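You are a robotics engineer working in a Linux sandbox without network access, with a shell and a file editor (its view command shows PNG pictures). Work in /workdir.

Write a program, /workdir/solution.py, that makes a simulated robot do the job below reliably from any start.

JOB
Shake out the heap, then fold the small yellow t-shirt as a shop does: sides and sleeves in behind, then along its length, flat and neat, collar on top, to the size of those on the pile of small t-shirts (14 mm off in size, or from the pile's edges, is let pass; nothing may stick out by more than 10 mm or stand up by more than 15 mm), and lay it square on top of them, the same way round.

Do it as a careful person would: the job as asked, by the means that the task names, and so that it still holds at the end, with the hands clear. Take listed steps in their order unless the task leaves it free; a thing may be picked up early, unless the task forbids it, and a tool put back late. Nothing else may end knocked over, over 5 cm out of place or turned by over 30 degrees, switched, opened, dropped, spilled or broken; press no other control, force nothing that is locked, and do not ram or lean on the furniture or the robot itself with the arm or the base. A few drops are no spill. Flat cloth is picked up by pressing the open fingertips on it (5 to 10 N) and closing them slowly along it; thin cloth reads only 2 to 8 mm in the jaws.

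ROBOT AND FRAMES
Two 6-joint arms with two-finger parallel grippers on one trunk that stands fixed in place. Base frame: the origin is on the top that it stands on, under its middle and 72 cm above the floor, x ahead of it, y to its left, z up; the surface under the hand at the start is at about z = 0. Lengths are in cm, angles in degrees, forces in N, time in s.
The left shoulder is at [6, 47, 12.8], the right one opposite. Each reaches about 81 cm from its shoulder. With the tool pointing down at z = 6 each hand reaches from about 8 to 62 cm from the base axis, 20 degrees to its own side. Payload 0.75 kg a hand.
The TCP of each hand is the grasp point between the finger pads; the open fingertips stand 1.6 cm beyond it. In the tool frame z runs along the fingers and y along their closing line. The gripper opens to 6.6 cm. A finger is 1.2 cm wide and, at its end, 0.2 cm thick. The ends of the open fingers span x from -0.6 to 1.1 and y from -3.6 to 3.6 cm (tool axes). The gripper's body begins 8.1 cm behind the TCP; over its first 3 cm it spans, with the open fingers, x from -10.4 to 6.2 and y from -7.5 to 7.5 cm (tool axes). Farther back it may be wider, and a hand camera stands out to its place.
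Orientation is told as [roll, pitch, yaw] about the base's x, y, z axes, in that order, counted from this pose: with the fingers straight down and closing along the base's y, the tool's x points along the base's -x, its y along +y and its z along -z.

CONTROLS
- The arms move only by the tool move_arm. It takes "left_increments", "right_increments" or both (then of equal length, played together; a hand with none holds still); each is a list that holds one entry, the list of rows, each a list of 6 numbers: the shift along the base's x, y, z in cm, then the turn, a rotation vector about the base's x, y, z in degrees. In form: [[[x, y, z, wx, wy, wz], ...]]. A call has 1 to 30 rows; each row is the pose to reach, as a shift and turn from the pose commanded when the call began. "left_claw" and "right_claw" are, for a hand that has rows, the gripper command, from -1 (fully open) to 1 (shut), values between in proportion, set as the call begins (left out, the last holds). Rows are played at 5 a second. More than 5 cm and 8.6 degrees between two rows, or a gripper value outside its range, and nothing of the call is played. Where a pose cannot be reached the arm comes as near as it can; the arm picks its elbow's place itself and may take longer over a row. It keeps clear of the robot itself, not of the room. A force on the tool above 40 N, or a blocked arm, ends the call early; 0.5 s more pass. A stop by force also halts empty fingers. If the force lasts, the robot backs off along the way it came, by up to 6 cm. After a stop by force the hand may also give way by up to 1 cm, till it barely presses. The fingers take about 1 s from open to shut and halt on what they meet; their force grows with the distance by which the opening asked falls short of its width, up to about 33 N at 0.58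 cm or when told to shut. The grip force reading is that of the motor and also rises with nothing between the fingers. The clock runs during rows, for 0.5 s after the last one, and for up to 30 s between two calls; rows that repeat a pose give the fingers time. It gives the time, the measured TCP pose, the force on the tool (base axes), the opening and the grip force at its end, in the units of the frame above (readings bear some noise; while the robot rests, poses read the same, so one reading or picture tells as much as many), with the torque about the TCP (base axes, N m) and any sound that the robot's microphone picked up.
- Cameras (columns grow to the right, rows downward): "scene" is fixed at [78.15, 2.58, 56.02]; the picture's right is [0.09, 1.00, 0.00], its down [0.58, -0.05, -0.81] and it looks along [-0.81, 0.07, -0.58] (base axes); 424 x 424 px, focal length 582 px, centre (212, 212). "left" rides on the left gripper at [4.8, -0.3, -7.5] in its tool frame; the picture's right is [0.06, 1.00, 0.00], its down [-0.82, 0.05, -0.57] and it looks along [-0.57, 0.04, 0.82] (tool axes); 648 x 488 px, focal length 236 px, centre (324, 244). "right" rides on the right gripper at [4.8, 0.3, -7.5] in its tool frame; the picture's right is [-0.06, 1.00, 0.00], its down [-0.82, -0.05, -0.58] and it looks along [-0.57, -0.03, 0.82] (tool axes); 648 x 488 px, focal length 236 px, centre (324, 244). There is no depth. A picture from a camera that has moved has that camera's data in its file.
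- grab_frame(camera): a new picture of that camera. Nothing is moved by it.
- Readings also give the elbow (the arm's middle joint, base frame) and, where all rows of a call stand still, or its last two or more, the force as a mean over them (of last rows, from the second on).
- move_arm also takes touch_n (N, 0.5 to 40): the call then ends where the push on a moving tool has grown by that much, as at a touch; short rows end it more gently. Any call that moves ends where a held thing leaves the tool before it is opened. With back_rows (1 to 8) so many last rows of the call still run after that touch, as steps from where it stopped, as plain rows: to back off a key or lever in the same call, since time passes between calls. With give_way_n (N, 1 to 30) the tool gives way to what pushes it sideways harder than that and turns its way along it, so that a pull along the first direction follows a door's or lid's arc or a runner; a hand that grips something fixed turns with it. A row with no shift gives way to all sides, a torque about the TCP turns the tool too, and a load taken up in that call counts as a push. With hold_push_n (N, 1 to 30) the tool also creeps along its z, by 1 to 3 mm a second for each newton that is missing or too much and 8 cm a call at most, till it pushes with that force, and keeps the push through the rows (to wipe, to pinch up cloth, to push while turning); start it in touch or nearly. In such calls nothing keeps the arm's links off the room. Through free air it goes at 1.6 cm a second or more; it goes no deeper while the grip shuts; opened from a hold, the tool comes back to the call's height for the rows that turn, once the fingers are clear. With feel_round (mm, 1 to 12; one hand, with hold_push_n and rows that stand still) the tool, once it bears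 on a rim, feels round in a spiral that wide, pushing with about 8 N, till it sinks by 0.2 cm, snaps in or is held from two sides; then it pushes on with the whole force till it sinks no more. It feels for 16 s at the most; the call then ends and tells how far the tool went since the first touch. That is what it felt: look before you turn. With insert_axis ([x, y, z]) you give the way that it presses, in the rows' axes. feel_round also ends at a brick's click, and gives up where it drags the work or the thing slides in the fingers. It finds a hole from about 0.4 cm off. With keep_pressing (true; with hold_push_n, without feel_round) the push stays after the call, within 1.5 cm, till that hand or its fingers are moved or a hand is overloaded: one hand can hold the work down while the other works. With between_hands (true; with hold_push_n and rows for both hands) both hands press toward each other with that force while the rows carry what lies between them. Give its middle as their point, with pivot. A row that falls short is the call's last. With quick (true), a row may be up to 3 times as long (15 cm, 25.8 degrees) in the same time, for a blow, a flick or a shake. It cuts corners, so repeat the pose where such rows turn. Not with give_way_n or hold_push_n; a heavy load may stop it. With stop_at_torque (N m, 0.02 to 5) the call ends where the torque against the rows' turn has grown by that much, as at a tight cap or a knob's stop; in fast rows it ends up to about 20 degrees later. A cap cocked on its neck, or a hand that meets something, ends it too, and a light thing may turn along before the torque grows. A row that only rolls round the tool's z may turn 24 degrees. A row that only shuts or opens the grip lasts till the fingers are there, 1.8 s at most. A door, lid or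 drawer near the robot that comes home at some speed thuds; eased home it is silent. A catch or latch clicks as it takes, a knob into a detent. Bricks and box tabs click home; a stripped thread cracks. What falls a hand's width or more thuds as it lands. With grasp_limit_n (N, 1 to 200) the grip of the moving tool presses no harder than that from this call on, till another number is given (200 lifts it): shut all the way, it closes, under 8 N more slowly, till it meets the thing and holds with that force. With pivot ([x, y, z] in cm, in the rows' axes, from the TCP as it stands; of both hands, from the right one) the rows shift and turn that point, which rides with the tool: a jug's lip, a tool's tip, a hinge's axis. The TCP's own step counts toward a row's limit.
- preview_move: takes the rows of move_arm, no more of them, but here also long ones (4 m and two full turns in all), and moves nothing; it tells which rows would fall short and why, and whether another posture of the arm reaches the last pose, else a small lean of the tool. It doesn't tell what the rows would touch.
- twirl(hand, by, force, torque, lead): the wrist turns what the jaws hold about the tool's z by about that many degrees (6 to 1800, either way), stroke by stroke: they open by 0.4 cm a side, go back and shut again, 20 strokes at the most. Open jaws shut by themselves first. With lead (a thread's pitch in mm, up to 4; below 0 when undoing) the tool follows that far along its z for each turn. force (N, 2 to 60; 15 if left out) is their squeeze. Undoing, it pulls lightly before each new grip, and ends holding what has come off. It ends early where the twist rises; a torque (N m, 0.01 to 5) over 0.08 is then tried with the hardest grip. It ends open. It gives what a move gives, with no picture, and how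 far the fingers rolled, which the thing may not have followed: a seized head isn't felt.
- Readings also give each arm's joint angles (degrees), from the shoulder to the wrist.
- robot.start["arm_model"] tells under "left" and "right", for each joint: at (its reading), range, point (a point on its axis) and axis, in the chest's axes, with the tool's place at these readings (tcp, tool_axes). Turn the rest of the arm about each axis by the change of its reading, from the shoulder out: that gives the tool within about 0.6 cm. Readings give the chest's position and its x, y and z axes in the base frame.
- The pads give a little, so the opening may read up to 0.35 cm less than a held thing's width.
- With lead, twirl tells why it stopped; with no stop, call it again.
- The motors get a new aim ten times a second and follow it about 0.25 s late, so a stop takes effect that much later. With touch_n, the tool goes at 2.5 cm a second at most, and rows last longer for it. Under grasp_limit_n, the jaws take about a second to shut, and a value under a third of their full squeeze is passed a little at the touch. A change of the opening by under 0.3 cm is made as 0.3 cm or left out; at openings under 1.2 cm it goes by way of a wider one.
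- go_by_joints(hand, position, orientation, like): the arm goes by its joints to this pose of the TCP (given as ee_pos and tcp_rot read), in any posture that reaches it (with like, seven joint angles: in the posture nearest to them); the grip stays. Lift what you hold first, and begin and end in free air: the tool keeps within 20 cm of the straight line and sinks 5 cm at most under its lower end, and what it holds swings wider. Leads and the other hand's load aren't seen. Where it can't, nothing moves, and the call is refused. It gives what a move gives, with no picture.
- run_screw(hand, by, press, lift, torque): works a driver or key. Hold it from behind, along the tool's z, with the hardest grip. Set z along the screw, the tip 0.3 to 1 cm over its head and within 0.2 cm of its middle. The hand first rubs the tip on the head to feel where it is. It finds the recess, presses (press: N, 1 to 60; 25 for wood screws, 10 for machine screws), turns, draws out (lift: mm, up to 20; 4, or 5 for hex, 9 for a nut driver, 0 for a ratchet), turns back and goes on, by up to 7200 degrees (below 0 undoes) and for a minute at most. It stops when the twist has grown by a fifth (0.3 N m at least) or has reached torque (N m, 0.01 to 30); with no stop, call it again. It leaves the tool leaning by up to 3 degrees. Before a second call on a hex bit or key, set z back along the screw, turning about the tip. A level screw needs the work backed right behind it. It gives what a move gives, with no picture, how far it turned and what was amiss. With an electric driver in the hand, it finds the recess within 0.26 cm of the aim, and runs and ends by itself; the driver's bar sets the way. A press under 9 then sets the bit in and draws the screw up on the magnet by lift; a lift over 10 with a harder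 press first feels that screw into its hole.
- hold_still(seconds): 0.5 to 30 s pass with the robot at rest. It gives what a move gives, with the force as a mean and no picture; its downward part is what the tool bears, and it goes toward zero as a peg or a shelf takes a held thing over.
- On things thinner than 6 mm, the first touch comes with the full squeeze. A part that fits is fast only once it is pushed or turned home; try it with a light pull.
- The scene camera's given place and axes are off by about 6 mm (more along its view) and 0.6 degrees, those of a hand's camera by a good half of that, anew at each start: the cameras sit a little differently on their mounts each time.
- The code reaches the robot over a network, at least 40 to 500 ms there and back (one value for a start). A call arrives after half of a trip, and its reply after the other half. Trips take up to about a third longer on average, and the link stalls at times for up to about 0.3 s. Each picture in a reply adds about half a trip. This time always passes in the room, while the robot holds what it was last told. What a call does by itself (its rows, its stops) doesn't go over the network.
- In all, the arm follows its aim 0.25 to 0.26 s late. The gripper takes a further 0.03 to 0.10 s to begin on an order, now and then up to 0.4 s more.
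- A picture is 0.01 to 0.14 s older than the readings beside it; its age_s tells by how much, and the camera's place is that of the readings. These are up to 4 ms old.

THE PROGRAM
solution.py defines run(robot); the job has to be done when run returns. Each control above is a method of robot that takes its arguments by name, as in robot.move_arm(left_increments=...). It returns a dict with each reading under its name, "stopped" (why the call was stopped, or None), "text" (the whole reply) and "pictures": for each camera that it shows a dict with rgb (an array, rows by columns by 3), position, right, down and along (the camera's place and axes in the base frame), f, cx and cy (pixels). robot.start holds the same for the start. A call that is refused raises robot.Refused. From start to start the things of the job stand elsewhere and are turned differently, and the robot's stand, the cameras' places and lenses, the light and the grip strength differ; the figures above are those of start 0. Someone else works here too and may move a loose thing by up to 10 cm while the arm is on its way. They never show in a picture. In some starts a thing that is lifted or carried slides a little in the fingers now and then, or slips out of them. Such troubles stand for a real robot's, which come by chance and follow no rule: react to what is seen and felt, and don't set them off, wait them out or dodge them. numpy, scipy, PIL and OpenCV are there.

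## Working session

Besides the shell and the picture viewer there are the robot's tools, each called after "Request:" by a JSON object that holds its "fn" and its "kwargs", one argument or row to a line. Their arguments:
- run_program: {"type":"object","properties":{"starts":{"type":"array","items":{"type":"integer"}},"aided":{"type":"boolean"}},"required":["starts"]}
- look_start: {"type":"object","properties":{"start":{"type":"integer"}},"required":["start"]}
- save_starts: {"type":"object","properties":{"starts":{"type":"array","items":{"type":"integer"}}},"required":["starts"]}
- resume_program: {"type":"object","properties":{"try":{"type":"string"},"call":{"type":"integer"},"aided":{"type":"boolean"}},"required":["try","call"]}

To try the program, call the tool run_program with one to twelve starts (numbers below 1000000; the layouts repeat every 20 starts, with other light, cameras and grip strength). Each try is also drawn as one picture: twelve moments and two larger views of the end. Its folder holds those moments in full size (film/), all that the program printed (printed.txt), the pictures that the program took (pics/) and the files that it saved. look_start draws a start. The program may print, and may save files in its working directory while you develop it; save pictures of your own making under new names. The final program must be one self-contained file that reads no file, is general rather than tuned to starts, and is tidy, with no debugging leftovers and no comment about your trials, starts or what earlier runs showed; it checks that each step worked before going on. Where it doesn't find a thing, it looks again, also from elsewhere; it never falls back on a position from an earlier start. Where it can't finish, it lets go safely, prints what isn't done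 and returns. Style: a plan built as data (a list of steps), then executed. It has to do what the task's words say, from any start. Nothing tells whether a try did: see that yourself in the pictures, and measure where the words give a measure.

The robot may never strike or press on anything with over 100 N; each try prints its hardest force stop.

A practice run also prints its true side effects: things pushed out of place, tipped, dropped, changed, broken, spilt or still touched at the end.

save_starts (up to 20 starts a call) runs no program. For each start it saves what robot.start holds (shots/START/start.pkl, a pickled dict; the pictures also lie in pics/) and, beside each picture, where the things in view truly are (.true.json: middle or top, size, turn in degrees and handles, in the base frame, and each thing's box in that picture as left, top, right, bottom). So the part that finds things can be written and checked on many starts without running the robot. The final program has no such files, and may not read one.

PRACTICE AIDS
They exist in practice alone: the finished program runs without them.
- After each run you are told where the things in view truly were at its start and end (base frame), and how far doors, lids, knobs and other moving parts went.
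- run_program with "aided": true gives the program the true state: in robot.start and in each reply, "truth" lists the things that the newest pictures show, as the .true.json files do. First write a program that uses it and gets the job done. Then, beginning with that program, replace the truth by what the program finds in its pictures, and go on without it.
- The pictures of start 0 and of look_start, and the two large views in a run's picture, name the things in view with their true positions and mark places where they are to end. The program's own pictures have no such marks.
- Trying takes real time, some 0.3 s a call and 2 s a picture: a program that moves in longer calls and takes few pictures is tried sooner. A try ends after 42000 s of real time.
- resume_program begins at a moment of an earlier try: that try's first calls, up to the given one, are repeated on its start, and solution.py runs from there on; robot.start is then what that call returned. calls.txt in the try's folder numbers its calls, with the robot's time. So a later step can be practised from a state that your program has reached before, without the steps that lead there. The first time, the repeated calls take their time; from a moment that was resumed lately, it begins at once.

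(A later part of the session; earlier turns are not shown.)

```bash
cd /workdir; python3 -c "
import json,glob,pickle
for i in range(20):
    d={}
    for f in glob.glob(f'shots/{i}/pics/*.true.json'):
        j=json.load(open(f))
        for t in (j if isinstance(j,list) else j.get('things',[])):
            t.pop('box',None)
            d[t['name']]=t
    s=pickle.load(open(f'shots/{i}/start.pkl','rb'))
    sc=s['pictures']['scene']
    print(i,s['left_ee_pos'],s['right_ee_pos'],sc['position'],sc['along'],sc['f'],sc['rgb'].shape,s['pictures']['left']['f'])
    for t in d.values(): print('    ',t)
"
```

```text
0 [28.07, 21.6, 30.92] [34.14, -8.65, 22.49] [78.15  2.58 56.02] [-0.8092  0.0711 -0.5833] 582.5 (424, 424, 3) 235.7
     {'name': 'small yellow t-shirt', 'centre': [35.6, 7.1, 2.1], 'corners': [[28.6, 11.4, 2.7], [25.6, 4.1, 0.9], [42.9, -1.9, 1.4], [45.2, 15.7, 0.3]], 'top_z': 6.2, 'own_corners': [[42.1, -0.5, 0.2], [41.7, 4.7, 2.2], [45.3, 14.6, 0.3], [25.8, 5.3, 0.1]], 'lies_open': 0.26, 'neck': [40.3, 14.9, 0.8]}
     {'name': 'folded white t-shirt', 'centre': [29.0, -26.8, 3.0], 'size': [16.3, 17.8, 2.0], 'yaw': -112.0, 'tilt': 0, 'foot_top_z': [2.0, 4.0]}
     {'name': 'folded pink t-shirt', 'centre': [29.2, -27.2, 1.0], 'size': [16.3, 17.8, 2.0], 'yaw': -113.0, 'tilt': 0, 'foot_top_z': [0.0, 2.0]}
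1 [38.41, 31.59, 25.37] [34.84, -5.53, 22.4] [ -2.98 -34.63  59.51] [ 0.493   0.6735 -0.5508] 582.5 (424, 424, 3) 235.7
     {'name': 'small yellow t-shirt', 'centre': [35.6, 7.6, 2.1], 'corners': [[36.4, 19.0, 1.4], [22.6, 7.8, 0.3], [37.7, -0.4, 2.7], [44.9, 2.9, 0.9]], 'top_z': 6.2, 'own_corners': [[36.0, 17.5, 0.2], [32.7, 13.5, 2.2], [23.3, 8.7, 0.3], [43.9, 2.1, 0.1]], 'lies_open': 0.26, 'neck': [26.8, 5.0, 0.8]}
     {'name': 'top towel arm', 'centre': [71.7, 31.3, 35.0], 'handles': [[56.9, 26.0, 35.0]], 'moves': 'turns', 'axis': [0.0, 0.0, 1.0], 'pivot': [87.0, 36.9, 35.0], 'now': 12.0, 'shut_open': [0.0, 122.0]}
     {'name': 'glass cloth', 'centre': [74.2, 21.5, 16.1], 'corners': [[80.5, 31.5, 12.3], [66.0, 13.4, 24.9], [68.1, 11.6, 21.5], [82.3, 29.4, 10.2]], 'top_z': 27.1, 'own_corners': [[80.5, 31.3, 5.9], [66.7, 13.7, 5.7], [67.9, 12.6, 6.0], [82.0, 29.5, 6.0]], 'lies_open': 0.13}
     {'name': 'lowest towel arm', 'centre': [76.5, 24.4, 26.0], 'handles': [[66.4, 12.4, 26.0]], 'moves': 'turns', 'axis': [0.0, 0.0, 1.0], 'pivot': [87.0, 36.9, 26.0], 'now': 42.0, 'shut_open': [0.0, 122.0]}
     {'name': 'folded white t-shirt', 'centre': [27.6, -42.1, 3.0], 'size': [16.3, 17.8, 2.0], 'yaw': -107.0, 'tilt': 0, 'foot_top_z': [2.0, 4.0]}
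     {'name': 'folded pink t-shirt', 'centre': [27.8, -42.4, 1.0], 'size': [16.3, 17.8, 2.0], 'yaw': -108.0, 'tilt': 0, 'foot_top_z': [0.0, 2.0]}
2 [39.41, 32.98, 24.76] [33.86, -9.76, 22.46] [101.26 -23.18  84.63] [-0.6888  0.3575 -0.6307] 582.5 (424, 424, 3) 235.7
     {'name': 'small yellow t-shirt', 'centre': [35.2, 7.4, 2.1], 'corners': [[40.3, 16.6, 0.9], [23.8, 8.6, 1.4], [34.5, -5.5, 0.3], [43.3, 9.2, 2.7]], 'top_z': 6.2, 'own_corners': [[25.3, 8.2, 0.2], [29.2, 4.8, 2.2], [33.6, -4.8, 0.3], [41.0, 15.5, 0.1]], 'lies_open': 0.26, 'neck': [37.5, -1.5, 0.8]}
     {'name': 'top towel arm', 'centre': [71.7, 31.3, 35.0], 'handles': [[56.9, 26.0, 35.0]], 'moves': 'turns', 'axis': [0.0, 0.0, 1.0], 'pivot': [87.0, 36.9, 35.0], 'now': 12.0, 'shut_open': [0.0, 122.0]}
     {'name': 'folded white t-shirt', 'centre': [33.8, -41.1, 3.0], 'size': [16.3, 17.8, 2.0], 'yaw': -75.0, 'tilt': 0, 'foot_top_z': [2.0, 4.0]}
     {'name': 'glass cloth', 'centre': [74.2, 21.5, 16.1], 'corners': [[80.5, 31.5, 12.3], [66.0, 13.4, 24.9], [68.1, 11.6, 21.5], [82.3, 29.4, 10.2]], 'top_z': 27.1, 'own_corners': [[80.5, 31.3, 5.9], [66.7, 13.7, 5.7], [67.9, 12.6, 6.0], [82.0, 29.5, 6.0]], 'lies_open': 0.13}
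     {'name': 'folded pink t-shirt', 'centre': [34.1, -41.3, 1.0], 'size': [16.3, 17.8, 2.0], 'yaw': -77.0, 'tilt': 0, 'foot_top_z': [0.0, 2.0]}
     {'name': 'lowest towel arm', 'centre': [76.5, 24.4, 26.0], 'handles': [[66.4, 12.4, 26.0]], 'moves': 'turns', 'axis': [0.0, 0.0, 1.0], 'pivot': [87.0, 36.9, 26.0], 'now': 42.0, 'shut_open': [0.0, 122.0]}
3 [32.68, 26.1, 27.05] [28.73, -3.54, 26.88] [56.5  36.98 70.76] [-0.4852 -0.4549 -0.7468] 582.5 (424, 424, 3) 235.7
     {'name': 'small yellow t-shirt', 'centre': [35.6, 7.0, 2.1], 'corners': [[29.6, 12.7, 2.7], [25.1, 6.2, 0.9], [40.8, -3.2, 1.4], [46.7, 13.6, 0.3]], 'top_z': 6.2, 'own_corners': [[40.4, -1.7, 0.2], [41.1, 3.5, 2.2], [46.6, 12.5, 0.3], [25.6, 7.3, 0.1]], 'lies_open': 0.27, 'neck': [41.7, 13.8, 0.8]}
     {'name': 'folded white t-shirt', 'centre': [28.0, -32.2, 3.0], 'size': [16.3, 17.8, 2.0], 'yaw': -97.0, 'tilt': 0, 'foot_top_z': [2.0, 4.0]}
     {'name': 'folded pink t-shirt', 'centre': [28.3, -32.5, 1.0], 'size': [16.3, 17.8, 2.0], 'yaw': -99.0, 'tilt': 0, 'foot_top_z': [0.0, 2.0]}
     {'name': 'glass cloth', 'centre': [74.2, 21.5, 16.1], 'corners': [[80.5, 31.5, 12.3], [66.0, 13.4, 24.9], [68.1, 11.6, 21.5], [82.3, 29.4, 10.2]], 'top_z': 27.1, 'own_corners': [[80.5, 31.3, 5.9], [66.7, 13.7, 5.7], [67.9, 12.6, 6.0], [82.0, 29.5, 6.0]], 'lies_open': 0.13}
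     {'name': 'lowest towel arm', 'centre': [76.5, 24.4, 26.0], 'handles': [[66.4, 12.4, 26.0]], 'moves': 'turns', 'axis': [0.0, 0.0, 1.0], 'pivot': [87.0, 36.9, 26.0], 'now': 42.0, 'shut_open': [0.0, 122.0]}
4 [32.78, 12.94, 22.49] [33.83, -9.97, 22.49] [80.81 -0.17 59.63] [-0.7759  0.0283 -0.6302] 582.5 (424, 424, 3) 235.7
     {'name': 'small yellow t-shirt', 'centre': [40.7, 2.1, 2.1], 'corners': [[45.3, 14.2, 0.3], [32.5, 2.8, 2.7], [33.2, -5.1, 0.9], [51.2, -2.5, 1.4]], 'top_z': 6.2, 'own_corners': [[49.9, -1.6, 0.2], [47.2, 2.8, 2.2], [45.9, 13.3, 0.3], [32.8, -3.9, 0.1]], 'lies_open': 0.26, 'neck': [41.2, 11.3, 0.8]}
     {'name': 'folded white t-shirt', 'centre': [27.2, -47.7, 3.0], 'size': [16.3, 17.8, 2.0], 'yaw': -84.0, 'tilt': 0, 'foot_top_z': [2.0, 4.0]}
     {'name': 'folded pink t-shirt', 'centre': [27.5, -47.9, 1.0], 'size': [16.3, 17.8, 2.0], 'yaw': -85.0, 'tilt': 0, 'foot_top_z': [0.0, 2.0]}
5 [30.27, 18.25, 29.66] [28.73, -3.24, 26.71] [-18.12  47.62  52.19] [ 0.6299 -0.6207 -0.4668] 582.5 (424, 424, 3) 235.7
     {'name': 'small yellow t-shirt', 'centre': [35.2, 7.4, 2.1], 'corners': [[40.4, 16.5, 0.9], [23.8, 8.7, 1.4], [34.4, -5.5, 0.3], [43.3, 9.2, 2.7]], 'top_z': 6.2, 'own_corners': [[25.3, 8.2, 0.2], [29.2, 4.8, 2.2], [33.6, -4.8, 0.3], [41.0, 15.5, 0.1]], 'lies_open': 0.26, 'neck': [37.4, -1.5, 0.8]}
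     {'name': 'folded white t-shirt', 'centre': [28.9, -29.0, 3.0], 'size': [16.3, 17.8, 2.0], 'yaw': -58.0, 'tilt': 0, 'foot_top_z': [2.0, 4.0]}
     {'name': 'folded pink t-shirt', 'centre': [29.3, -29.1, 1.0], 'size': [16.3, 17.8, 2.0], 'yaw': -59.0, 'tilt': 0, 'foot_top_z': [0.0, 2.0]}
6 [35.63, 21.73, 22.58] [28.55, -4.29, 25.25] [-15.99  39.99  62.02] [ 0.6671 -0.5031 -0.5494] 582.5 (424, 424, 3) 235.7
     {'name': 'small yellow t-shirt', 'centre': [35.8, 7.2, 2.1], 'corners': [[36.0, 20.2, 0.3], [27.8, 5.1, 2.7], [31.0, -2.1, 0.9], [47.2, 6.4, 1.4]], 'top_z': 6.2, 'own_corners': [[45.7, 6.8, 0.2], [41.7, 10.0, 2.2], [36.9, 19.5, 0.3], [30.3, -1.1, 0.1]], 'lies_open': 0.26, 'neck': [33.2, 16.0, 0.8]}
     {'name': 'folded white t-shirt', 'centre': [30.0, -31.6, 3.0], 'size': [16.3, 17.8, 2.0], 'yaw': -59.0, 'tilt': 0, 'foot_top_z': [2.0, 4.0]}
     {'name': 'folded pink t-shirt', 'centre': [30.4, -31.6, 1.0], 'size': [16.3, 17.8, 2.0], 'yaw': -60.0, 'tilt': 0, 'foot_top_z': [0.0, 2.0]}
     {'name': 'glass cloth', 'centre': [74.2, 21.5, 16.1], 'corners': [[80.5, 31.5, 12.3], [66.0, 13.4, 24.9], [68.1, 11.6, 21.5], [82.3, 29.4, 10.2]], 'top_z': 27.1, 'own_corners': [[80.5, 31.3, 5.9], [66.7, 13.7, 5.7], [67.9, 12.6, 6.0], [82.0, 29.5, 6.0]], 'lies_open': 0.13}
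     {'name': 'lowest towel arm', 'centre': [76.5, 24.4, 26.0], 'handles': [[66.4, 12.4, 26.0]], 'moves': 'turns', 'axis': [0.0, 0.0, 1.0], 'pivot': [87.0, 36.9, 26.0], 'now': 42.0, 'shut_open': [0.0, 122.0]}
7 [36.75, 19.8, 22.57] [39.58, -47.1, 22.09] [-15.53 -70.3   59.68] [ 0.6153  0.6742 -0.4084] 448.7 (424, 424, 3) 235.7
     {'name': 'small yellow t-shirt', 'centre': [35.6, 7.0, 2.1], 'corners': [[29.7, 12.8, 2.7], [25.1, 6.4, 0.9], [40.6, -3.3, 1.4], [46.9, 13.3, 0.3]], 'top_z': 6.2, 'own_corners': [[40.2, -1.8, 0.2], [41.0, 3.4, 2.2], [46.7, 12.2, 0.3], [25.6, 7.5, 0.1]], 'lies_open': 0.27, 'neck': [41.8, 13.7, 0.8]}
     {'name': 'folded white t-shirt', 'centre': [25.7, -41.2, 3.0], 'size': [16.3, 17.8, 2.0], 'yaw': -72.0, 'tilt': 0, 'foot_top_z': [2.0, 4.0]}
     {'name': 'folded pink t-shirt', 'centre': [26.1, -41.4, 1.0], 'size': [16.3, 17.8, 2.0], 'yaw': -74.0, 'tilt': 0, 'foot_top_z': [0.0, 2.0]}
     {'name': 'glass cloth', 'centre': [74.2, 21.5, 16.1], 'corners': [[80.5, 31.5, 12.3], [66.0, 13.4, 24.9], [68.1, 11.6, 21.5], [82.3, 29.4, 10.2]], 'top_z': 27.1, 'own_corners': [[80.5, 31.3, 5.9], [66.7, 13.7, 5.7], [67.9, 12.6, 6.0], [82.0, 29.5, 6.0]], 'lies_open': 0.13}
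     {'name': 'top towel arm', 'centre': [71.7, 31.3, 35.0], 'handles': [[56.9, 26.0, 35.0]], 'moves': 'turns', 'axis': [0.0, 0.0, 1.0], 'pivot': [87.0, 36.9, 35.0], 'now': 12.0, 'shut_open': [0.0, 122.0]}
     {'name': 'lowest towel arm', 'centre': [76.5, 24.4, 26.0], 'handles': [[66.4, 12.4, 26.0]], 'moves': 'turns', 'axis': [0.0, 0.0, 1.0], 'pivot': [87.0, 36.9, 26.0], 'now': 42.0, 'shut_open': [0.0, 122.0]}
8 [36.82, 25.76, 22.59] [34.36, -7.93, 22.51] [ -3.74 -31.46  63.9 ] [ 0.5141  0.6052 -0.6078] 582.5 (424, 424, 3) 235.7
     {'name': 'small yellow t-shirt', 'centre': [35.2, 7.3, 2.1], 'corners': [[35.7, 17.7, 0.9], [24.4, 3.3, 1.4], [40.3, -4.6, 0.3], [41.6, 12.5, 2.7]], 'top_z': 6.2, 'own_corners': [[26.0, 3.6, 0.2], [31.0, 2.3, 2.2], [39.2, -4.4, 0.3], [36.8, 17.1, 0.1]], 'lies_open': 0.27, 'neck': [41.2, 0.3, 0.8]}
     {'name': 'top towel arm', 'centre': [71.7, 31.3, 35.0], 'handles': [[56.9, 26.0, 35.0]], 'moves': 'turns', 'axis': [0.0, 0.0, 1.0], 'pivot': [87.0, 36.9, 35.0], 'now': 12.0, 'shut_open': [0.0, 122.0]}
     {'name': 'glass cloth', 'centre': [74.2, 21.5, 16.1], 'corners': [[80.5, 31.5, 12.3], [66.0, 13.4, 24.9], [68.1, 11.6, 21.5], [82.3, 29.4, 10.2]], 'top_z': 27.1, 'own_corners': [[80.5, 31.3, 5.9], [66.7, 13.7, 5.7], [67.9, 12.6, 6.0], [82.0, 29.5, 6.0]], 'lies_open': 0.13}
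     {'name': 'folded white t-shirt', 'centre': [30.1, -40.9, 3.0], 'size': [16.3, 17.8, 2.0], 'yaw': -78.0, 'tilt': 0, 'foot_top_z': [2.0, 4.0]}
     {'name': 'lowest towel arm', 'centre': [76.5, 24.4, 26.0], 'handles': [[66.4, 12.4, 26.0]], 'moves': 'turns', 'axis': [0.0, 0.0, 1.0], 'pivot': [87.0, 36.9, 26.0], 'now': 42.0, 'shut_open': [0.0, 122.0]}
     {'name': 'folded pink t-shirt', 'centre': [30.5, -41.1, 1.0], 'size': [16.3, 17.8, 2.0], 'yaw': -79.0, 'tilt': 0, 'foot_top_z': [0.0, 2.0]}
9 [27.91, 21.84, 32.72] [34.24, -8.48, 22.5] [ -3.56 -34.5   63.95] [ 0.4959  0.6331 -0.5944] 582.5 (424, 424, 3) 235.7
     {'name': 'small yellow t-shirt', 'centre': [35.2, 7.3, 2.1], 'corners': [[38.7, 17.2, 0.9], [23.8, 6.7, 1.4], [36.7, -5.5, 0.3], [42.8, 10.5, 2.7]], 'top_z': 6.2, 'own_corners': [[25.3, 6.5, 0.2], [29.7, 3.8, 2.2], [35.7, -4.9, 0.3], [39.5, 16.3, 0.1]], 'lies_open': 0.27, 'neck': [38.9, -1.0, 0.8]}
     {'name': 'folded white t-shirt', 'centre': [31.1, -24.8, 3.0], 'size': [16.3, 17.8, 2.0], 'yaw': -127.0, 'tilt': 0, 'foot_top_z': [2.0, 4.0]}
     {'name': 'folded pink t-shirt', 'centre': [31.2, -25.2, 1.0], 'size': [16.3, 17.8, 2.0], 'yaw': -128.0, 'tilt': 0, 'foot_top_z': [0.0, 2.0]}
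10 [29.92, 18.8, 26.76] [34.63, -6.67, 22.43] [ 59.26 -17.74  69.39] [-0.525   0.3817 -0.7607] 582.5 (424, 424, 3) 235.7
     {'name': 'small yellow t-shirt', 'centre': [35.4, 7.5, 2.1], 'corners': [[28.5, 16.7, 1.4], [25.5, -0.8, 0.3], [42.2, 3.0, 2.7], [45.5, 10.2, 0.9]], 'top_z': 6.2, 'own_corners': [[29.2, 15.3, 0.2], [29.4, 10.1, 2.2], [25.4, 0.4, 0.3], [45.2, 8.9, 0.1]], 'lies_open': 0.27, 'neck': [30.5, -0.2, 0.8]}
     {'name': 'folded white t-shirt', 'centre': [36.2, -32.7, 3.0], 'size': [16.3, 17.8, 2.0], 'yaw': -53.0, 'tilt': 0, 'foot_top_z': [2.0, 4.0]}
     {'name': 'folded pink t-shirt', 'centre': [36.6, -32.8, 1.0], 'size': [16.3, 17.8, 2.0], 'yaw': -55.0, 'tilt': 0, 'foot_top_z': [0.0, 2.0]}
11 [33.36, 25.23, 27.99] [28.65, -4.0, 27.38] [76.19 -6.74 54.45] [-0.7715  0.2858 -0.5684] 582.5 (424, 424, 3) 235.7
     {'name': 'small yellow t-shirt', 'centre': [35.3, 7.4, 2.1], 'corners': [[42.0, 15.5, 0.9], [24.3, 10.9, 1.4], [32.1, -5.1, 0.3], [43.5, 7.7, 2.7]], 'top_z': 6.2, 'own_corners': [[25.7, 10.1, 0.2], [28.9, 6.0, 2.2], [31.3, -4.2, 0.3], [42.5, 14.3, 0.1]], 'lies_open': 0.27, 'neck': [35.8, -1.7, 0.8]}
     {'name': 'folded white t-shirt', 'centre': [36.9, -30.6, 3.0], 'size': [16.3, 17.8, 2.0], 'yaw': -96.0, 'tilt': 0, 'foot_top_z': [2.0, 4.0]}
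     {'name': 'folded pink t-shirt', 'centre': [37.1, -30.9, 1.0], 'size': [16.3, 17.8, 2.0], 'yaw': -97.0, 'tilt': 0, 'foot_top_z': [0.0, 2.0]}
     {'name': 'glass cloth', 'centre': [74.2, 21.5, 16.1], 'corners': [[80.5, 31.5, 12.3], [66.0, 13.4, 24.9], [68.1, 11.6, 21.5], [82.3, 29.4, 10.2]], 'top_z': 27.1, 'own_corners': [[80.5, 31.3, 5.9], [66.7, 13.7, 5.7], [67.9, 12.6, 6.0], [82.0, 29.5, 6.0]], 'lies_open': 0.13}
     {'name': 'lowest towel arm', 'centre': [76.5, 24.4, 26.0], 'handles': [[66.4, 12.4, 26.0]], 'moves': 'turns', 'axis': [0.0, 0.0, 1.0], 'pivot': [87.0, 36.9, 26.0], 'now': 42.0, 'shut_open': [0.0, 122.0]}
12 [32.62, 26.18, 26.83] [28.23, -6.04, 26.08] [78.35 11.36 56.08] [-0.8128 -0.0215 -0.5821] 582.5 (424, 424, 3) 235.7
     {'name': 'small yellow t-shirt', 'centre': [35.7, 7.5, 2.1], 'corners': [[41.9, 17.2, 1.4], [24.4, 13.8, 0.3], [33.8, -0.5, 2.7], [41.7, -1.1, 0.9]], 'top_z': 6.2, 'own_corners': [[40.8, 16.0, 0.2], [36.0, 14.0, 2.2], [25.5, 14.3, 0.3], [40.5, -1.2, 0.1]], 'lies_open': 0.27, 'neck': [26.7, 9.4, 0.8]}
     {'name': 'folded white t-shirt', 'centre': [29.1, -32.9, 3.0], 'size': [16.3, 17.8, 2.0], 'yaw': -71.0, 'tilt': 0, 'foot_top_z': [2.0, 4.0]}
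     {'name': 'folded pink t-shirt', 'centre': [29.5, -33.1, 1.0], 'size': [16.3, 17.8, 2.0], 'yaw': -72.0, 'tilt': 0, 'foot_top_z': [0.0, 2.0]}
     {'name': 'glass cloth', 'centre': [74.2, 21.5, 16.1], 'corners': [[80.5, 31.5, 12.3], [66.0, 13.4, 24.9], [68.1, 11.6, 21.5], [82.3, 29.4, 10.2]], 'top_z': 27.1, 'own_corners': [[80.5, 31.3, 5.9], [66.7, 13.7, 5.7], [67.9, 12.6, 6.0], [82.0, 29.5, 6.0]], 'lies_open': 0.13}
     {'name': 'lowest towel arm', 'centre': [76.5, 24.4, 26.0], 'handles': [[66.4, 12.4, 26.0]], 'moves': 'turns', 'axis': [0.0, 0.0, 1.0], 'pivot': [87.0, 36.9, 26.0], 'now': 42.0, 'shut_open': [0.0, 122.0]}
13 [34.56, 23.46, 22.62] [35.06, -4.55, 22.39] [  6.02 -32.81  67.26] [ 0.3304  0.6585 -0.6762] 582.5 (424, 424, 3) 235.7
     {'name': 'small yellow t-shirt', 'centre': [35.5, 7.0, 2.1], 'corners': [[31.0, 13.9, 2.7], [25.1, 8.5, 0.9], [38.3, -4.1, 1.4], [47.9, 10.9, 0.3]], 'top_z': 6.2, 'own_corners': [[38.2, -2.5, 0.2], [40.1, 2.3, 2.2], [47.5, 9.8, 0.3], [25.9, 9.6, 0.1]], 'lies_open': 0.27, 'neck': [43.0, 12.2, 0.8]}
     {'name': 'top towel arm', 'centre': [71.7, 31.3, 35.0], 'handles': [[56.9, 26.0, 35.0]], 'moves': 'turns', 'axis': [0.0, 0.0, 1.0], 'pivot': [87.0, 36.9, 35.0], 'now': 12.0, 'shut_open': [0.0, 122.0]}
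     {'name': 'glass cloth', 'centre': [74.2, 21.5, 16.1], 'corners': [[80.5, 31.5, 12.3], [66.0, 13.4, 24.9], [68.1, 11.6, 21.5], [82.3, 29.4, 10.2]], 'top_z': 27.1, 'own_corners': [[80.5, 31.3, 5.9], [66.7, 13.7, 5.7], [67.9, 12.6, 6.0], [82.0, 29.5, 6.0]], 'lies_open': 0.13}
     {'name': 'folded white t-shirt', 'centre': [36.2, -42.6, 3.0], 'size': [16.3, 17.8, 2.0], 'yaw': -97.0, 'tilt': 0, 'foot_top_z': [2.0, 4.0]}
     {'name': 'folded pink t-shirt', 'centre': [36.5, -42.9, 1.0], 'size': [16.3, 17.8, 2.0], 'yaw': -98.0, 'tilt': 0, 'foot_top_z': [0.0, 2.0]}
14 [29.79, 19.08, 27.03] [34.36, -7.91, 22.48] [ 60.49 -36.99  53.68] [-0.5424  0.6484 -0.5342] 582.5 (424, 424, 3) 235.7
     {'name': 'small yellow t-shirt', 'centre': [35.6, 7.1, 2.1], 'corners': [[28.7, 11.5, 2.7], [25.5, 4.3, 0.9], [42.7, -2.0, 1.4], [45.4, 15.5, 0.3]], 'top_z': 6.2, 'own_corners': [[42.0, -0.6, 0.2], [41.7, 4.6, 2.2], [45.5, 14.4, 0.3], [25.8, 5.5, 0.1]], 'lies_open': 0.27, 'neck': [40.4, 14.8, 0.8]}
     {'name': 'folded white t-shirt', 'centre': [36.5, -41.6, 3.0], 'size': [16.3, 17.8, 2.0], 'yaw': -73.0, 'tilt': 0, 'foot_top_z': [2.0, 4.0]}
     {'name': 'folded pink t-shirt', 'centre': [36.8, -41.8, 1.0], 'size': [16.3, 17.8, 2.0], 'yaw': -74.0, 'tilt': 0, 'foot_top_z': [0.0, 2.0]}
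15 [29.56, 19.47, 29.93] [35.08, -4.27, 22.42] [ -3.46 -36.86  60.2 ] [ 0.4826  0.6839 -0.5471] 582.5 (424, 424, 3) 235.7
     {'name': 'small yellow t-shirt', 'centre': [35.7, 7.2, 2.1], 'corners': [[39.4, 19.6, 0.3], [27.5, 7.2, 2.7], [28.7, -0.6, 0.9], [46.6, 3.4, 1.4]], 'top_z': 6.2, 'own_corners': [[45.2, 4.1, 0.2], [42.2, 8.3, 2.2], [40.0, 18.7, 0.3], [28.3, 0.5, 0.1]], 'lies_open': 0.26, 'neck': [35.6, 16.3, 0.8]}
     {'name': 'folded white t-shirt', 'centre': [29.2, -41.0, 3.0], 'size': [16.3, 17.8, 2.0], 'yaw': -91.0, 'tilt': 0, 'foot_top_z': [2.0, 4.0]}
     {'name': 'folded pink t-shirt', 'centre': [29.5, -41.3, 1.0], 'size': [16.3, 17.8, 2.0], 'yaw': -92.0, 'tilt': 0, 'foot_top_z': [0.0, 2.0]}
     {'name': 'top towel arm', 'centre': [71.7, 31.3, 35.0], 'handles': [[56.9, 26.0, 35.0]], 'moves': 'turns', 'axis': [0.0, 0.0, 1.0], 'pivot': [87.0, 36.9, 35.0], 'now': 12.0, 'shut_open': [0.0, 122.0]}
16 [34.25, 23.89, 22.64] [35.08, -4.06, 22.38] [67.53 18.76 67.95] [-0.6206 -0.2783 -0.7331] 582.5 (424, 424, 3) 235.7
     {'name': 'small yellow t-shirt', 'centre': [35.6, 7.0, 2.1], 'corners': [[29.5, 12.6, 2.7], [25.2, 6.0, 0.9], [41.1, -3.1, 1.4], [46.6, 13.8, 0.3]], 'top_z': 6.2, 'own_corners': [[40.6, -1.6, 0.2], [41.2, 3.6, 2.2], [46.5, 12.7, 0.3], [25.6, 7.1, 0.1]], 'lies_open': 0.27, 'neck': [41.6, 13.9, 0.8]}
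     {'name': 'folded white t-shirt', 'centre': [33.6, -31.3, 3.0], 'size': [16.3, 17.8, 2.0], 'yaw': -121.0, 'tilt': 0, 'foot_top_z': [2.0, 4.0]}
     {'name': 'folded pink t-shirt', 'centre': [33.7, -31.7, 1.0], 'size': [16.3, 17.8, 2.0], 'yaw': -123.0, 'tilt': 0, 'foot_top_z': [0.0, 2.0]}
     {'name': 'glass cloth', 'centre': [74.2, 21.5, 16.1], 'corners': [[80.5, 31.5, 12.3], [66.0, 13.4, 24.9], [68.1, 11.6, 21.5], [82.3, 29.4, 10.2]], 'top_z': 27.1, 'own_corners': [[80.5, 31.3, 5.9], [66.7, 13.7, 5.7], [67.9, 12.6, 6.0], [82.0, 29.5, 6.0]], 'lies_open': 0.13}
17 [34.19, 23.98, 22.63] [33.9, -9.64, 22.52] [75.17 23.3  56.31] [-0.7664 -0.2714 -0.5822] 582.5 (424, 424, 3) 235.7
     {'name': 'small yellow t-shirt', 'centre': [35.3, 7.5, 2.1], 'corners': [[27.0, 15.4, 1.4], [26.9, -2.3, 0.3], [42.8, 4.1, 2.7], [44.9, 11.8, 0.9]], 'top_z': 6.2, 'own_corners': [[27.9, 14.2, 0.2], [29.0, 9.1, 2.2], [26.7, -1.2, 0.3], [44.8, 10.5, 0.1]], 'lies_open': 0.27, 'neck': [31.8, -0.9, 0.8]}
     {'name': 'folded white t-shirt', 'centre': [35.3, -25.9, 3.0], 'size': [16.3, 17.8, 2.0], 'yaw': -122.0, 'tilt': 0, 'foot_top_z': [2.0, 4.0]}
     {'name': 'folded pink t-shirt', 'centre': [35.4, -26.3, 1.0], 'size': [16.3, 17.8, 2.0], 'yaw': -123.0, 'tilt': 0, 'foot_top_z': [0.0, 2.0]}
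     {'name': 'top towel arm', 'centre': [71.7, 31.3, 35.0], 'handles': [[56.9, 26.0, 35.0]], 'moves': 'turns', 'axis': [0.0, 0.0, 1.0], 'pivot': [87.0, 36.9, 35.0], 'now': 12.0, 'shut_open': [0.0, 122.0]}
     {'name': 'glass cloth', 'centre': [74.2, 21.5, 16.1], 'corners': [[80.5, 31.5, 12.3], [66.0, 13.4, 24.9], [68.1, 11.6, 21.5], [82.3, 29.4, 10.2]], 'top_z': 27.1, 'own_corners': [[80.5, 31.3, 5.9], [66.7, 13.7, 5.7], [67.9, 12.6, 6.0], [82.0, 29.5, 6.0]], 'lies_open': 0.13}
18 [34.37, 23.74, 22.62] [35.13, -3.93, 22.36] [ -3.82 -39.58  54.31] [ 0.4821  0.736  -0.4752] 582.5 (424, 424, 3) 235.7
     {'name': 'small yellow t-shirt', 'centre': [35.2, 7.4, 2.1], 'corners': [[39.6, 16.9, 0.9], [23.8, 7.8, 1.4], [35.4, -5.6, 0.3], [43.1, 9.8, 2.7]], 'top_z': 6.2, 'own_corners': [[25.3, 7.5, 0.2], [29.4, 4.3, 2.2], [34.5, -4.9, 0.3], [40.4, 15.9, 0.1]], 'lies_open': 0.27, 'neck': [38.1, -1.3, 0.8]}
     {'name': 'folded white t-shirt', 'centre': [34.7, -31.8, 3.0], 'size': [16.3, 17.8, 2.0], 'yaw': -89.0, 'tilt': 0, 'foot_top_z': [2.0, 4.0]}
     {'name': 'folded pink t-shirt', 'centre': [35.1, -32.0, 1.0], 'size': [16.3, 17.8, 2.0], 'yaw': -90.0, 'tilt': 0, 'foot_top_z': [0.0, 2.0]}
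     {'name': 'top towel arm', 'centre': [71.7, 31.3, 35.0], 'handles': [[56.9, 26.0, 35.0]], 'moves': 'turns', 'axis': [0.0, 0.0, 1.0], 'pivot': [87.0, 36.9, 35.0], 'now': 12.0, 'shut_open': [0.0, 122.0]}
     {'name': 'glass cloth', 'centre': [74.2, 21.5, 16.1], 'corners': [[80.5, 31.5, 12.3], [66.0, 13.4, 24.9], [68.1, 11.6, 21.5], [82.3, 29.4, 10.2]], 'top_z': 27.1, 'own_corners': [[80.5, 31.3, 5.9], [66.7, 13.7, 5.7], [67.9, 12.6, 6.0], [82.0, 29.5, 6.0]], 'lies_open': 0.13}
19 [38.77, 29.61, 22.62] [28.04, -6.93, 26.09] [-6.66 35.89 74.03] [ 0.5727 -0.4005 -0.7153] 533.4 (424, 424, 3) 235.7
     {'name': 'small yellow t-shirt', 'centre': [35.6, 7.6, 2.1], 'corners': [[37.5, 18.9, 1.4], [22.7, 9.0, 0.3], [37.0, -0.5, 2.7], [44.5, 2.0, 0.9]], 'top_z': 6.2, 'own_corners': [[36.9, 17.4, 0.2], [33.3, 13.7, 2.2], [23.5, 9.8, 0.3], [43.4, 1.4, 0.1]], 'lies_open': 0.26, 'neck': [26.6, 5.8, 0.8]}
     {'name': 'top towel arm', 'centre': [71.7, 31.3, 35.0], 'handles': [[56.9, 26.0, 35.0]], 'moves': 'turns', 'axis': [0.0, 0.0, 1.0], 'pivot': [87.0, 36.9, 35.0], 'now': 12.0, 'shut_open': [0.0, 122.0]}
     {'name': 'folded white t-shirt', 'centre': [29.1, -35.2, 3.0], 'size': [16.3, 17.8, 2.0], 'yaw': -74.0, 'tilt': 0, 'foot_top_z': [2.0, 4.0]}
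     {'name': 'glass cloth', 'centre': [74.2, 21.5, 16.1], 'corners': [[80.5, 31.5, 12.3], [66.0, 13.4, 24.9], [68.1, 11.6, 21.5], [82.3, 29.4, 10.2]], 'top_z': 27.1, 'own_corners': [[80.5, 31.3, 5.9], [66.7, 13.7, 5.7], [67.9, 12.6, 6.0], [82.0, 29.5, 6.0]], 'lies_open': 0.13}
     {'name': 'folded pink t-shirt', 'centre': [29.5, -35.4, 1.0], 'size': [16.3, 17.8, 2.0], 'yaw': -75.0, 'tilt': 0, 'foot_top_z': [0.0, 2.0]}
     {'name': 'lowest towel arm', 'centre': [76.5, 24.4, 26.0], 'handles': [[66.4, 12.4, 26.0]], 'moves': 'turns', 'axis': [0.0, 0.0, 1.0], 'pivot': [87.0, 36.9, 26.0], 'now': 42.0, 'shut_open': [0.0, 122.0]}
```

```bash
cd /workdir; mkdir -p dev view; cat > dev/mont.py <<'E'
import sys, cv2, numpy as np
def mont(files, out, cols=3, w=None, labels=None):
    ims=[cv2.imread(f) if isinstance(f,str) else f for f in files]
    if w is None: w=max(i.shape[1] for i in ims)
    ims=[cv2.resize(i,(w,int(i.shape[0]*w/i.shape[1])),interpolation=cv2.INTER_AREA) for i in ims]
    h=max(i.shape[0] for i in ims)
    rows=(len(ims)+cols-1)//cols
    M=np.zeros((rows*h,cols*w,3),np.uint8)
    for k,i in enumerate(ims):
        i=i.copy()
        lab=labels[k] if labels else (files[k].split('/')[-1][:-4] if isinstance(files[k],str) else str(k))
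        cv2.putText(i,lab,(3,14),0,0.5,(0,0,0),3); cv2.putText(i,lab,(3,14),0,0.5,(255,255,255),1)
        M[k//cols*h:k//cols*h+i.shape[0],k%cols*w:k%cols*w+w]=i
    cv2.imwrite(out,M)
if __name__=='__main__':
    mont(sys.argv[4:],sys.argv[1],int(sys.argv[2]),int(sys.argv[3]))
E
python3 -c "
import sys; sys.path.insert(0,'dev')
from mont import mont
mont([f'shots/{i}/pics/000_scene.png' for i in range(20)],'view/a.png',5,380,[str(i) for i in range(20)])
mont([f'shots/{i}/pics/000_right.png' for i in range(20)],'view/b.png',4,480,[str(i) for i in range(20)])
"
```

```text
(no output)
```

View /workdir/view/a.png

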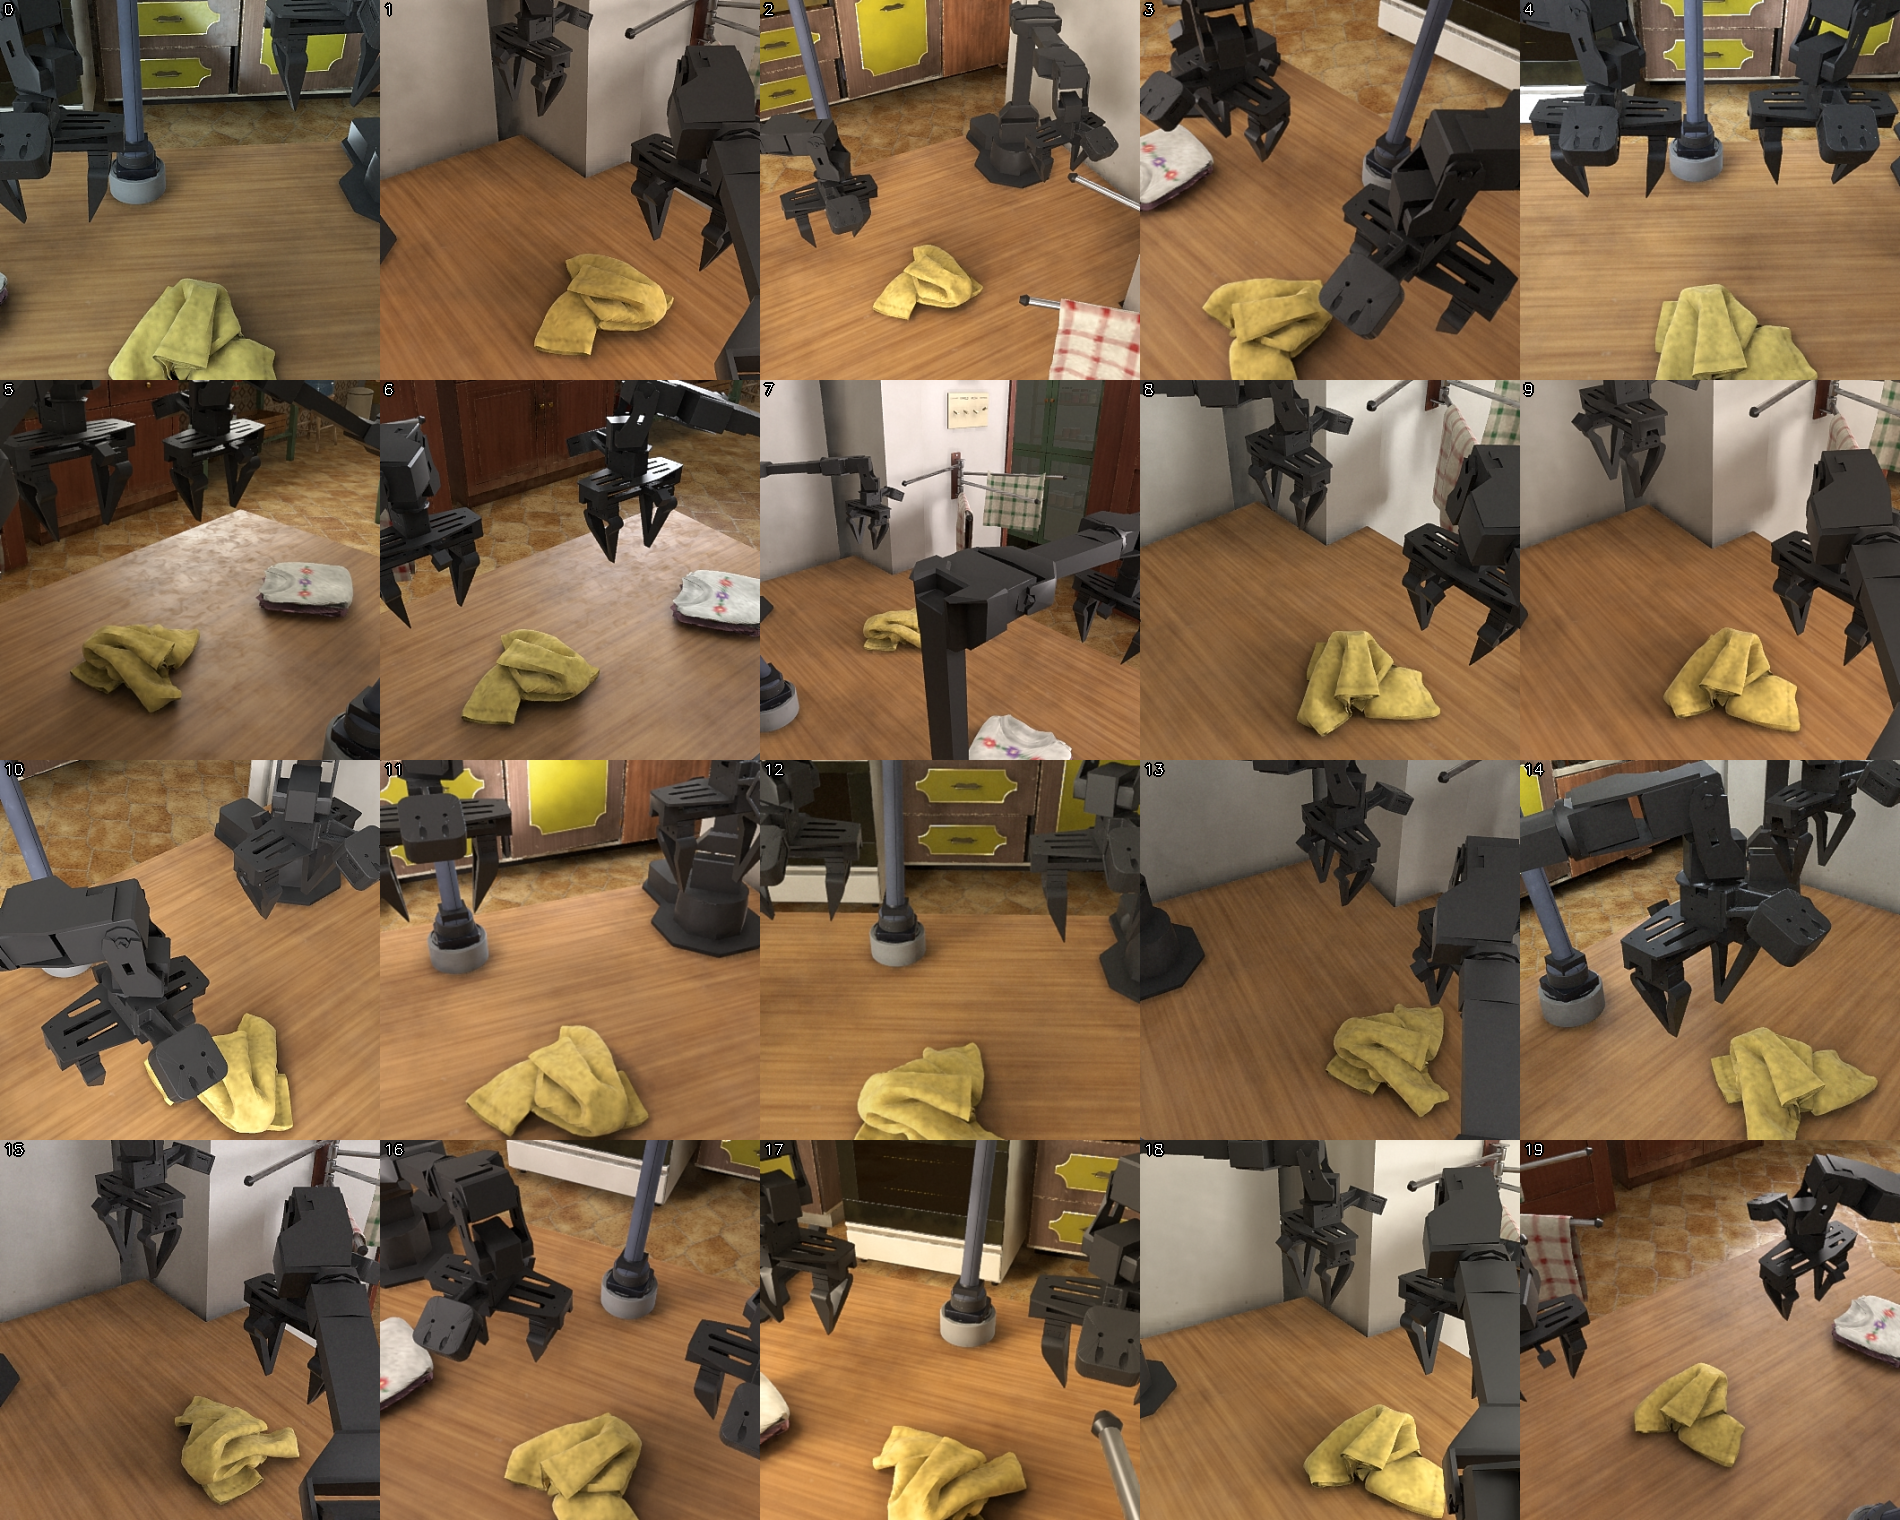

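View /workdir/view/b.png

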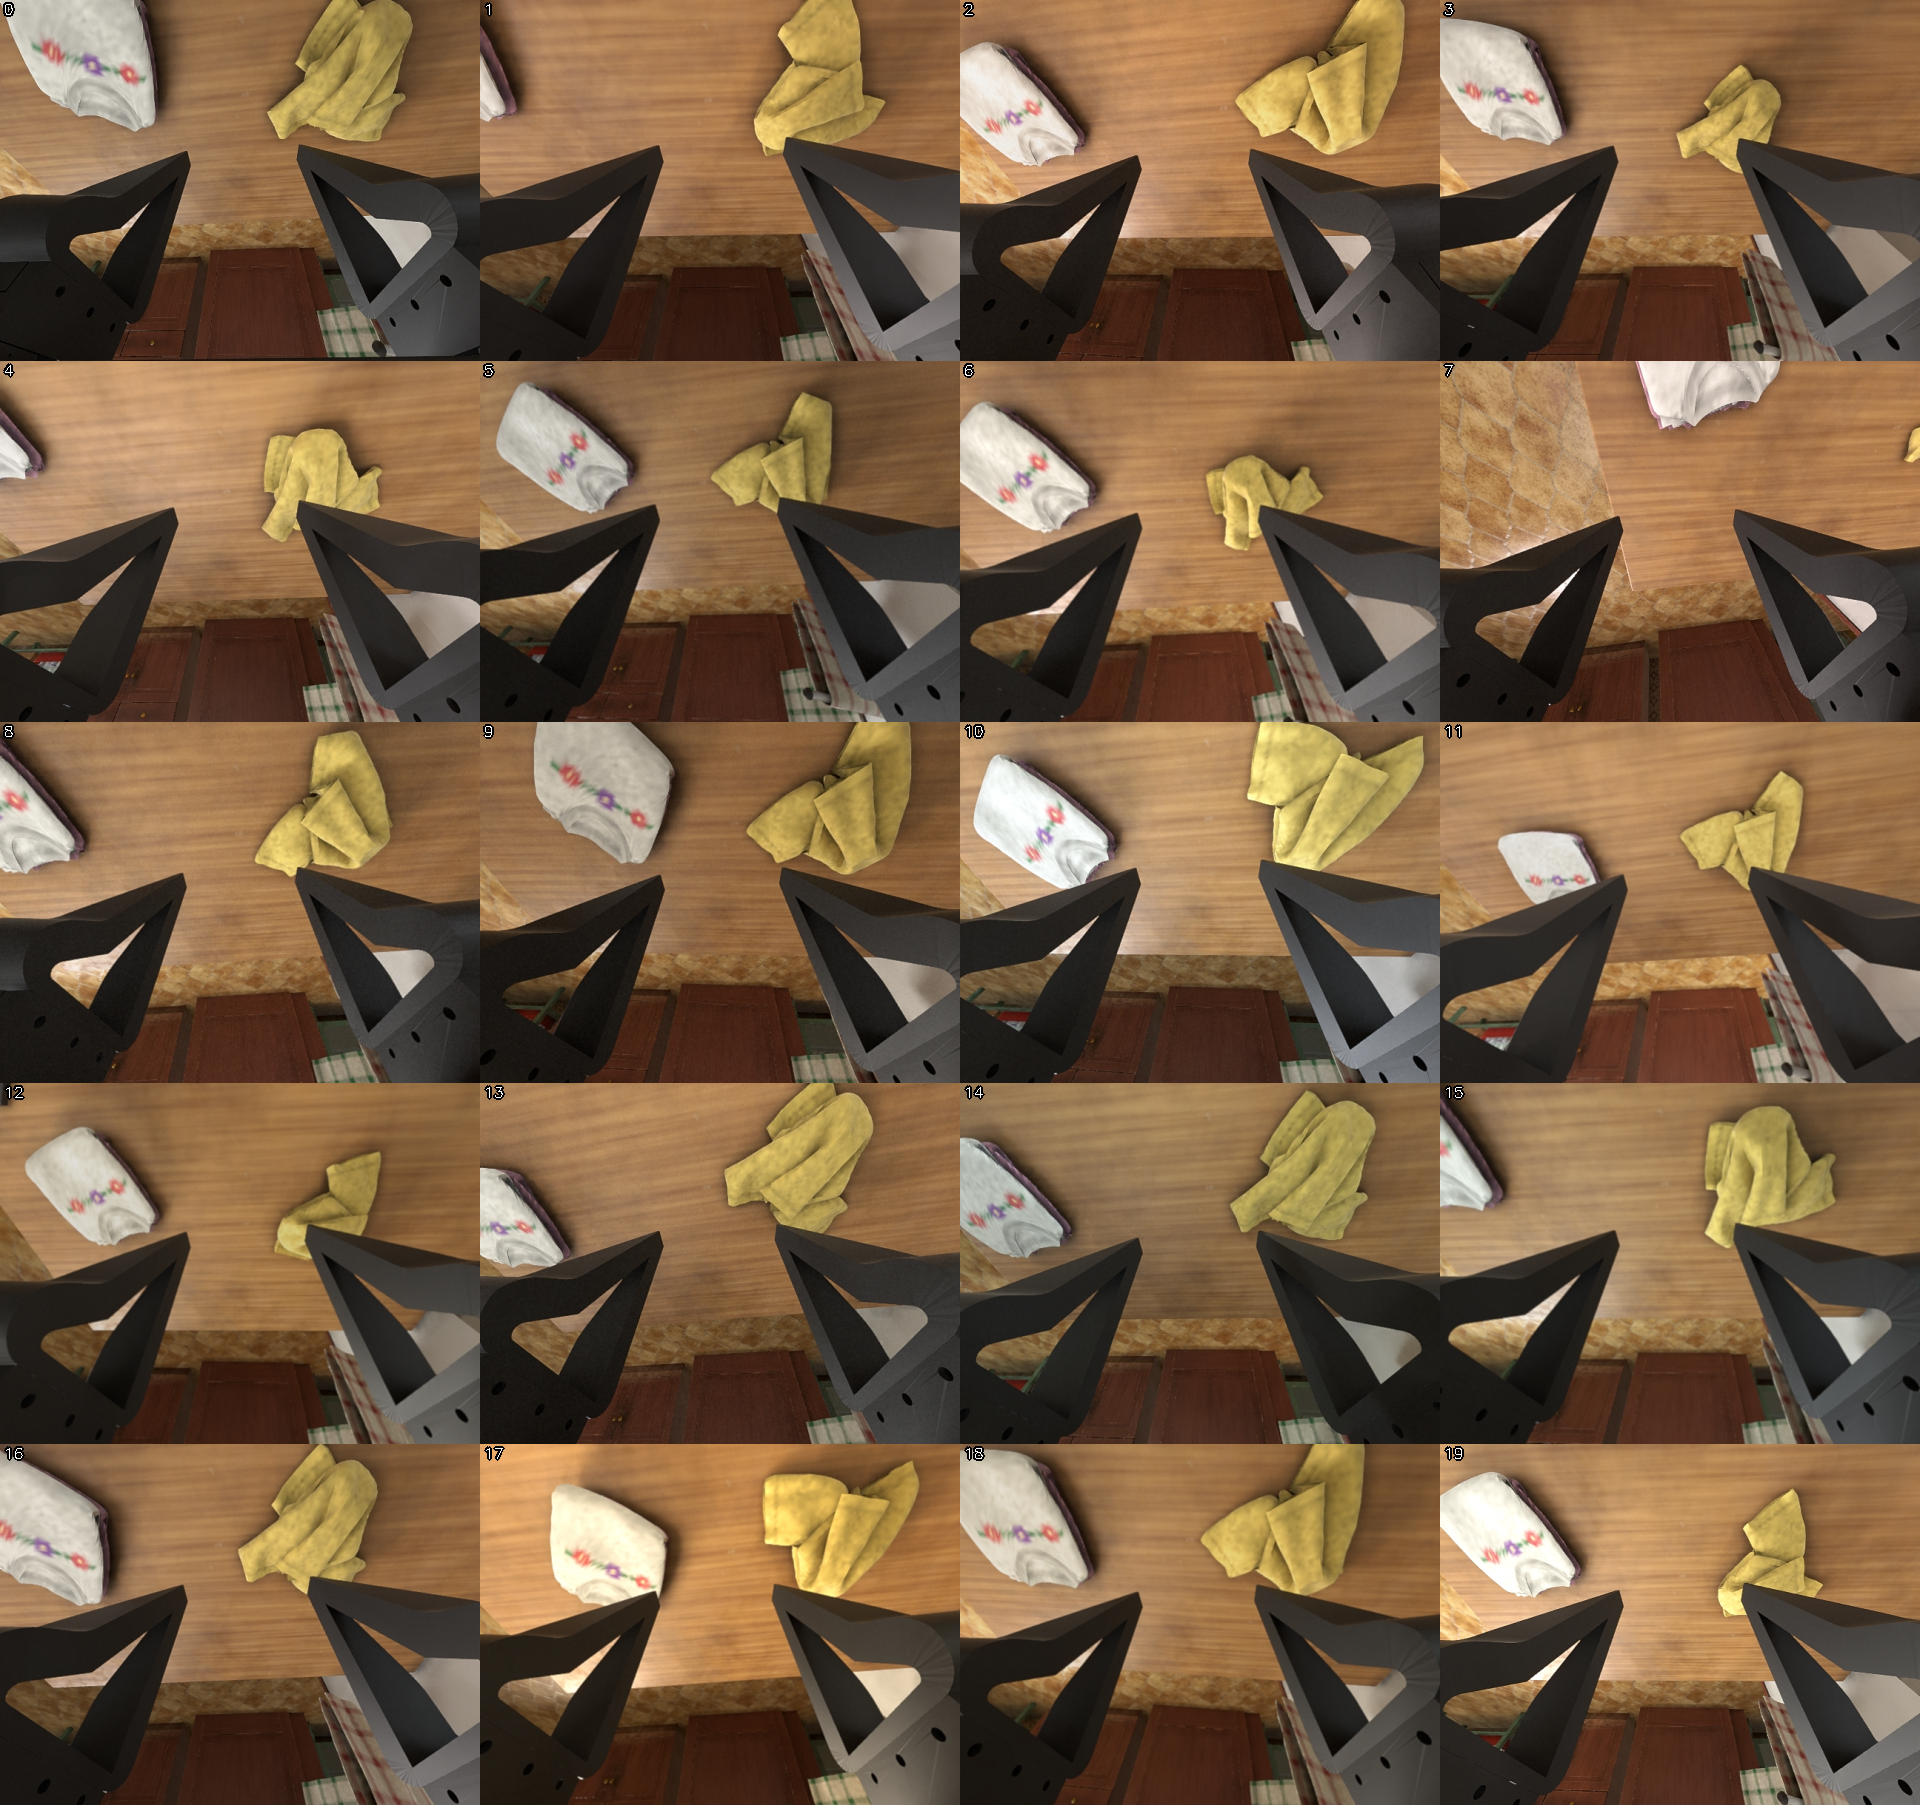

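```bash
cd /workdir; cat > solution.py <<'E'
import time, os, numpy as np
def run(robot):
    t0=time.time()
    print(os.getcwd(), os.listdir('.'), os.path.exists('/workdir/dev'))
    def mv(**k):
        r=robot.move_arm(**k)
        print('real',round(time.time()-t0,1)); print(r['text']); print(list(r.keys()), list(r.get('pictures',{}))); print([t for t in r.get('truth',[]) if 'yellow' in t['name']],flush=True)
        return r
    def line(d,n): return [[[float(x) for x in np.array(d)*(i+1)/n] for i in range(n)]]
    p=np.array(robot.start['left_ee_pos'])
    mv(left_increments=line([42-p[0],12-p[1],8-p[2],0,0,0],10),right_increments=line([-5,-15,5,0,0,0],10))
    mv(left_increments=line([0,0,-8,0,0,0],8),touch_n=6)
    mv(left_increments=line([0,0,0,0,0,0],8),hold_push_n=6,left_claw=1)
    mv(left_increments=line([-15,8,30,0,0,0],12))
    for c in ('scene','left','right'):
        r=robot.grab_frame(camera=c); print('real',round(time.time()-t0,1)); print(r['text']); print(r.get('truth'))
E
```

```text
(no output)
```

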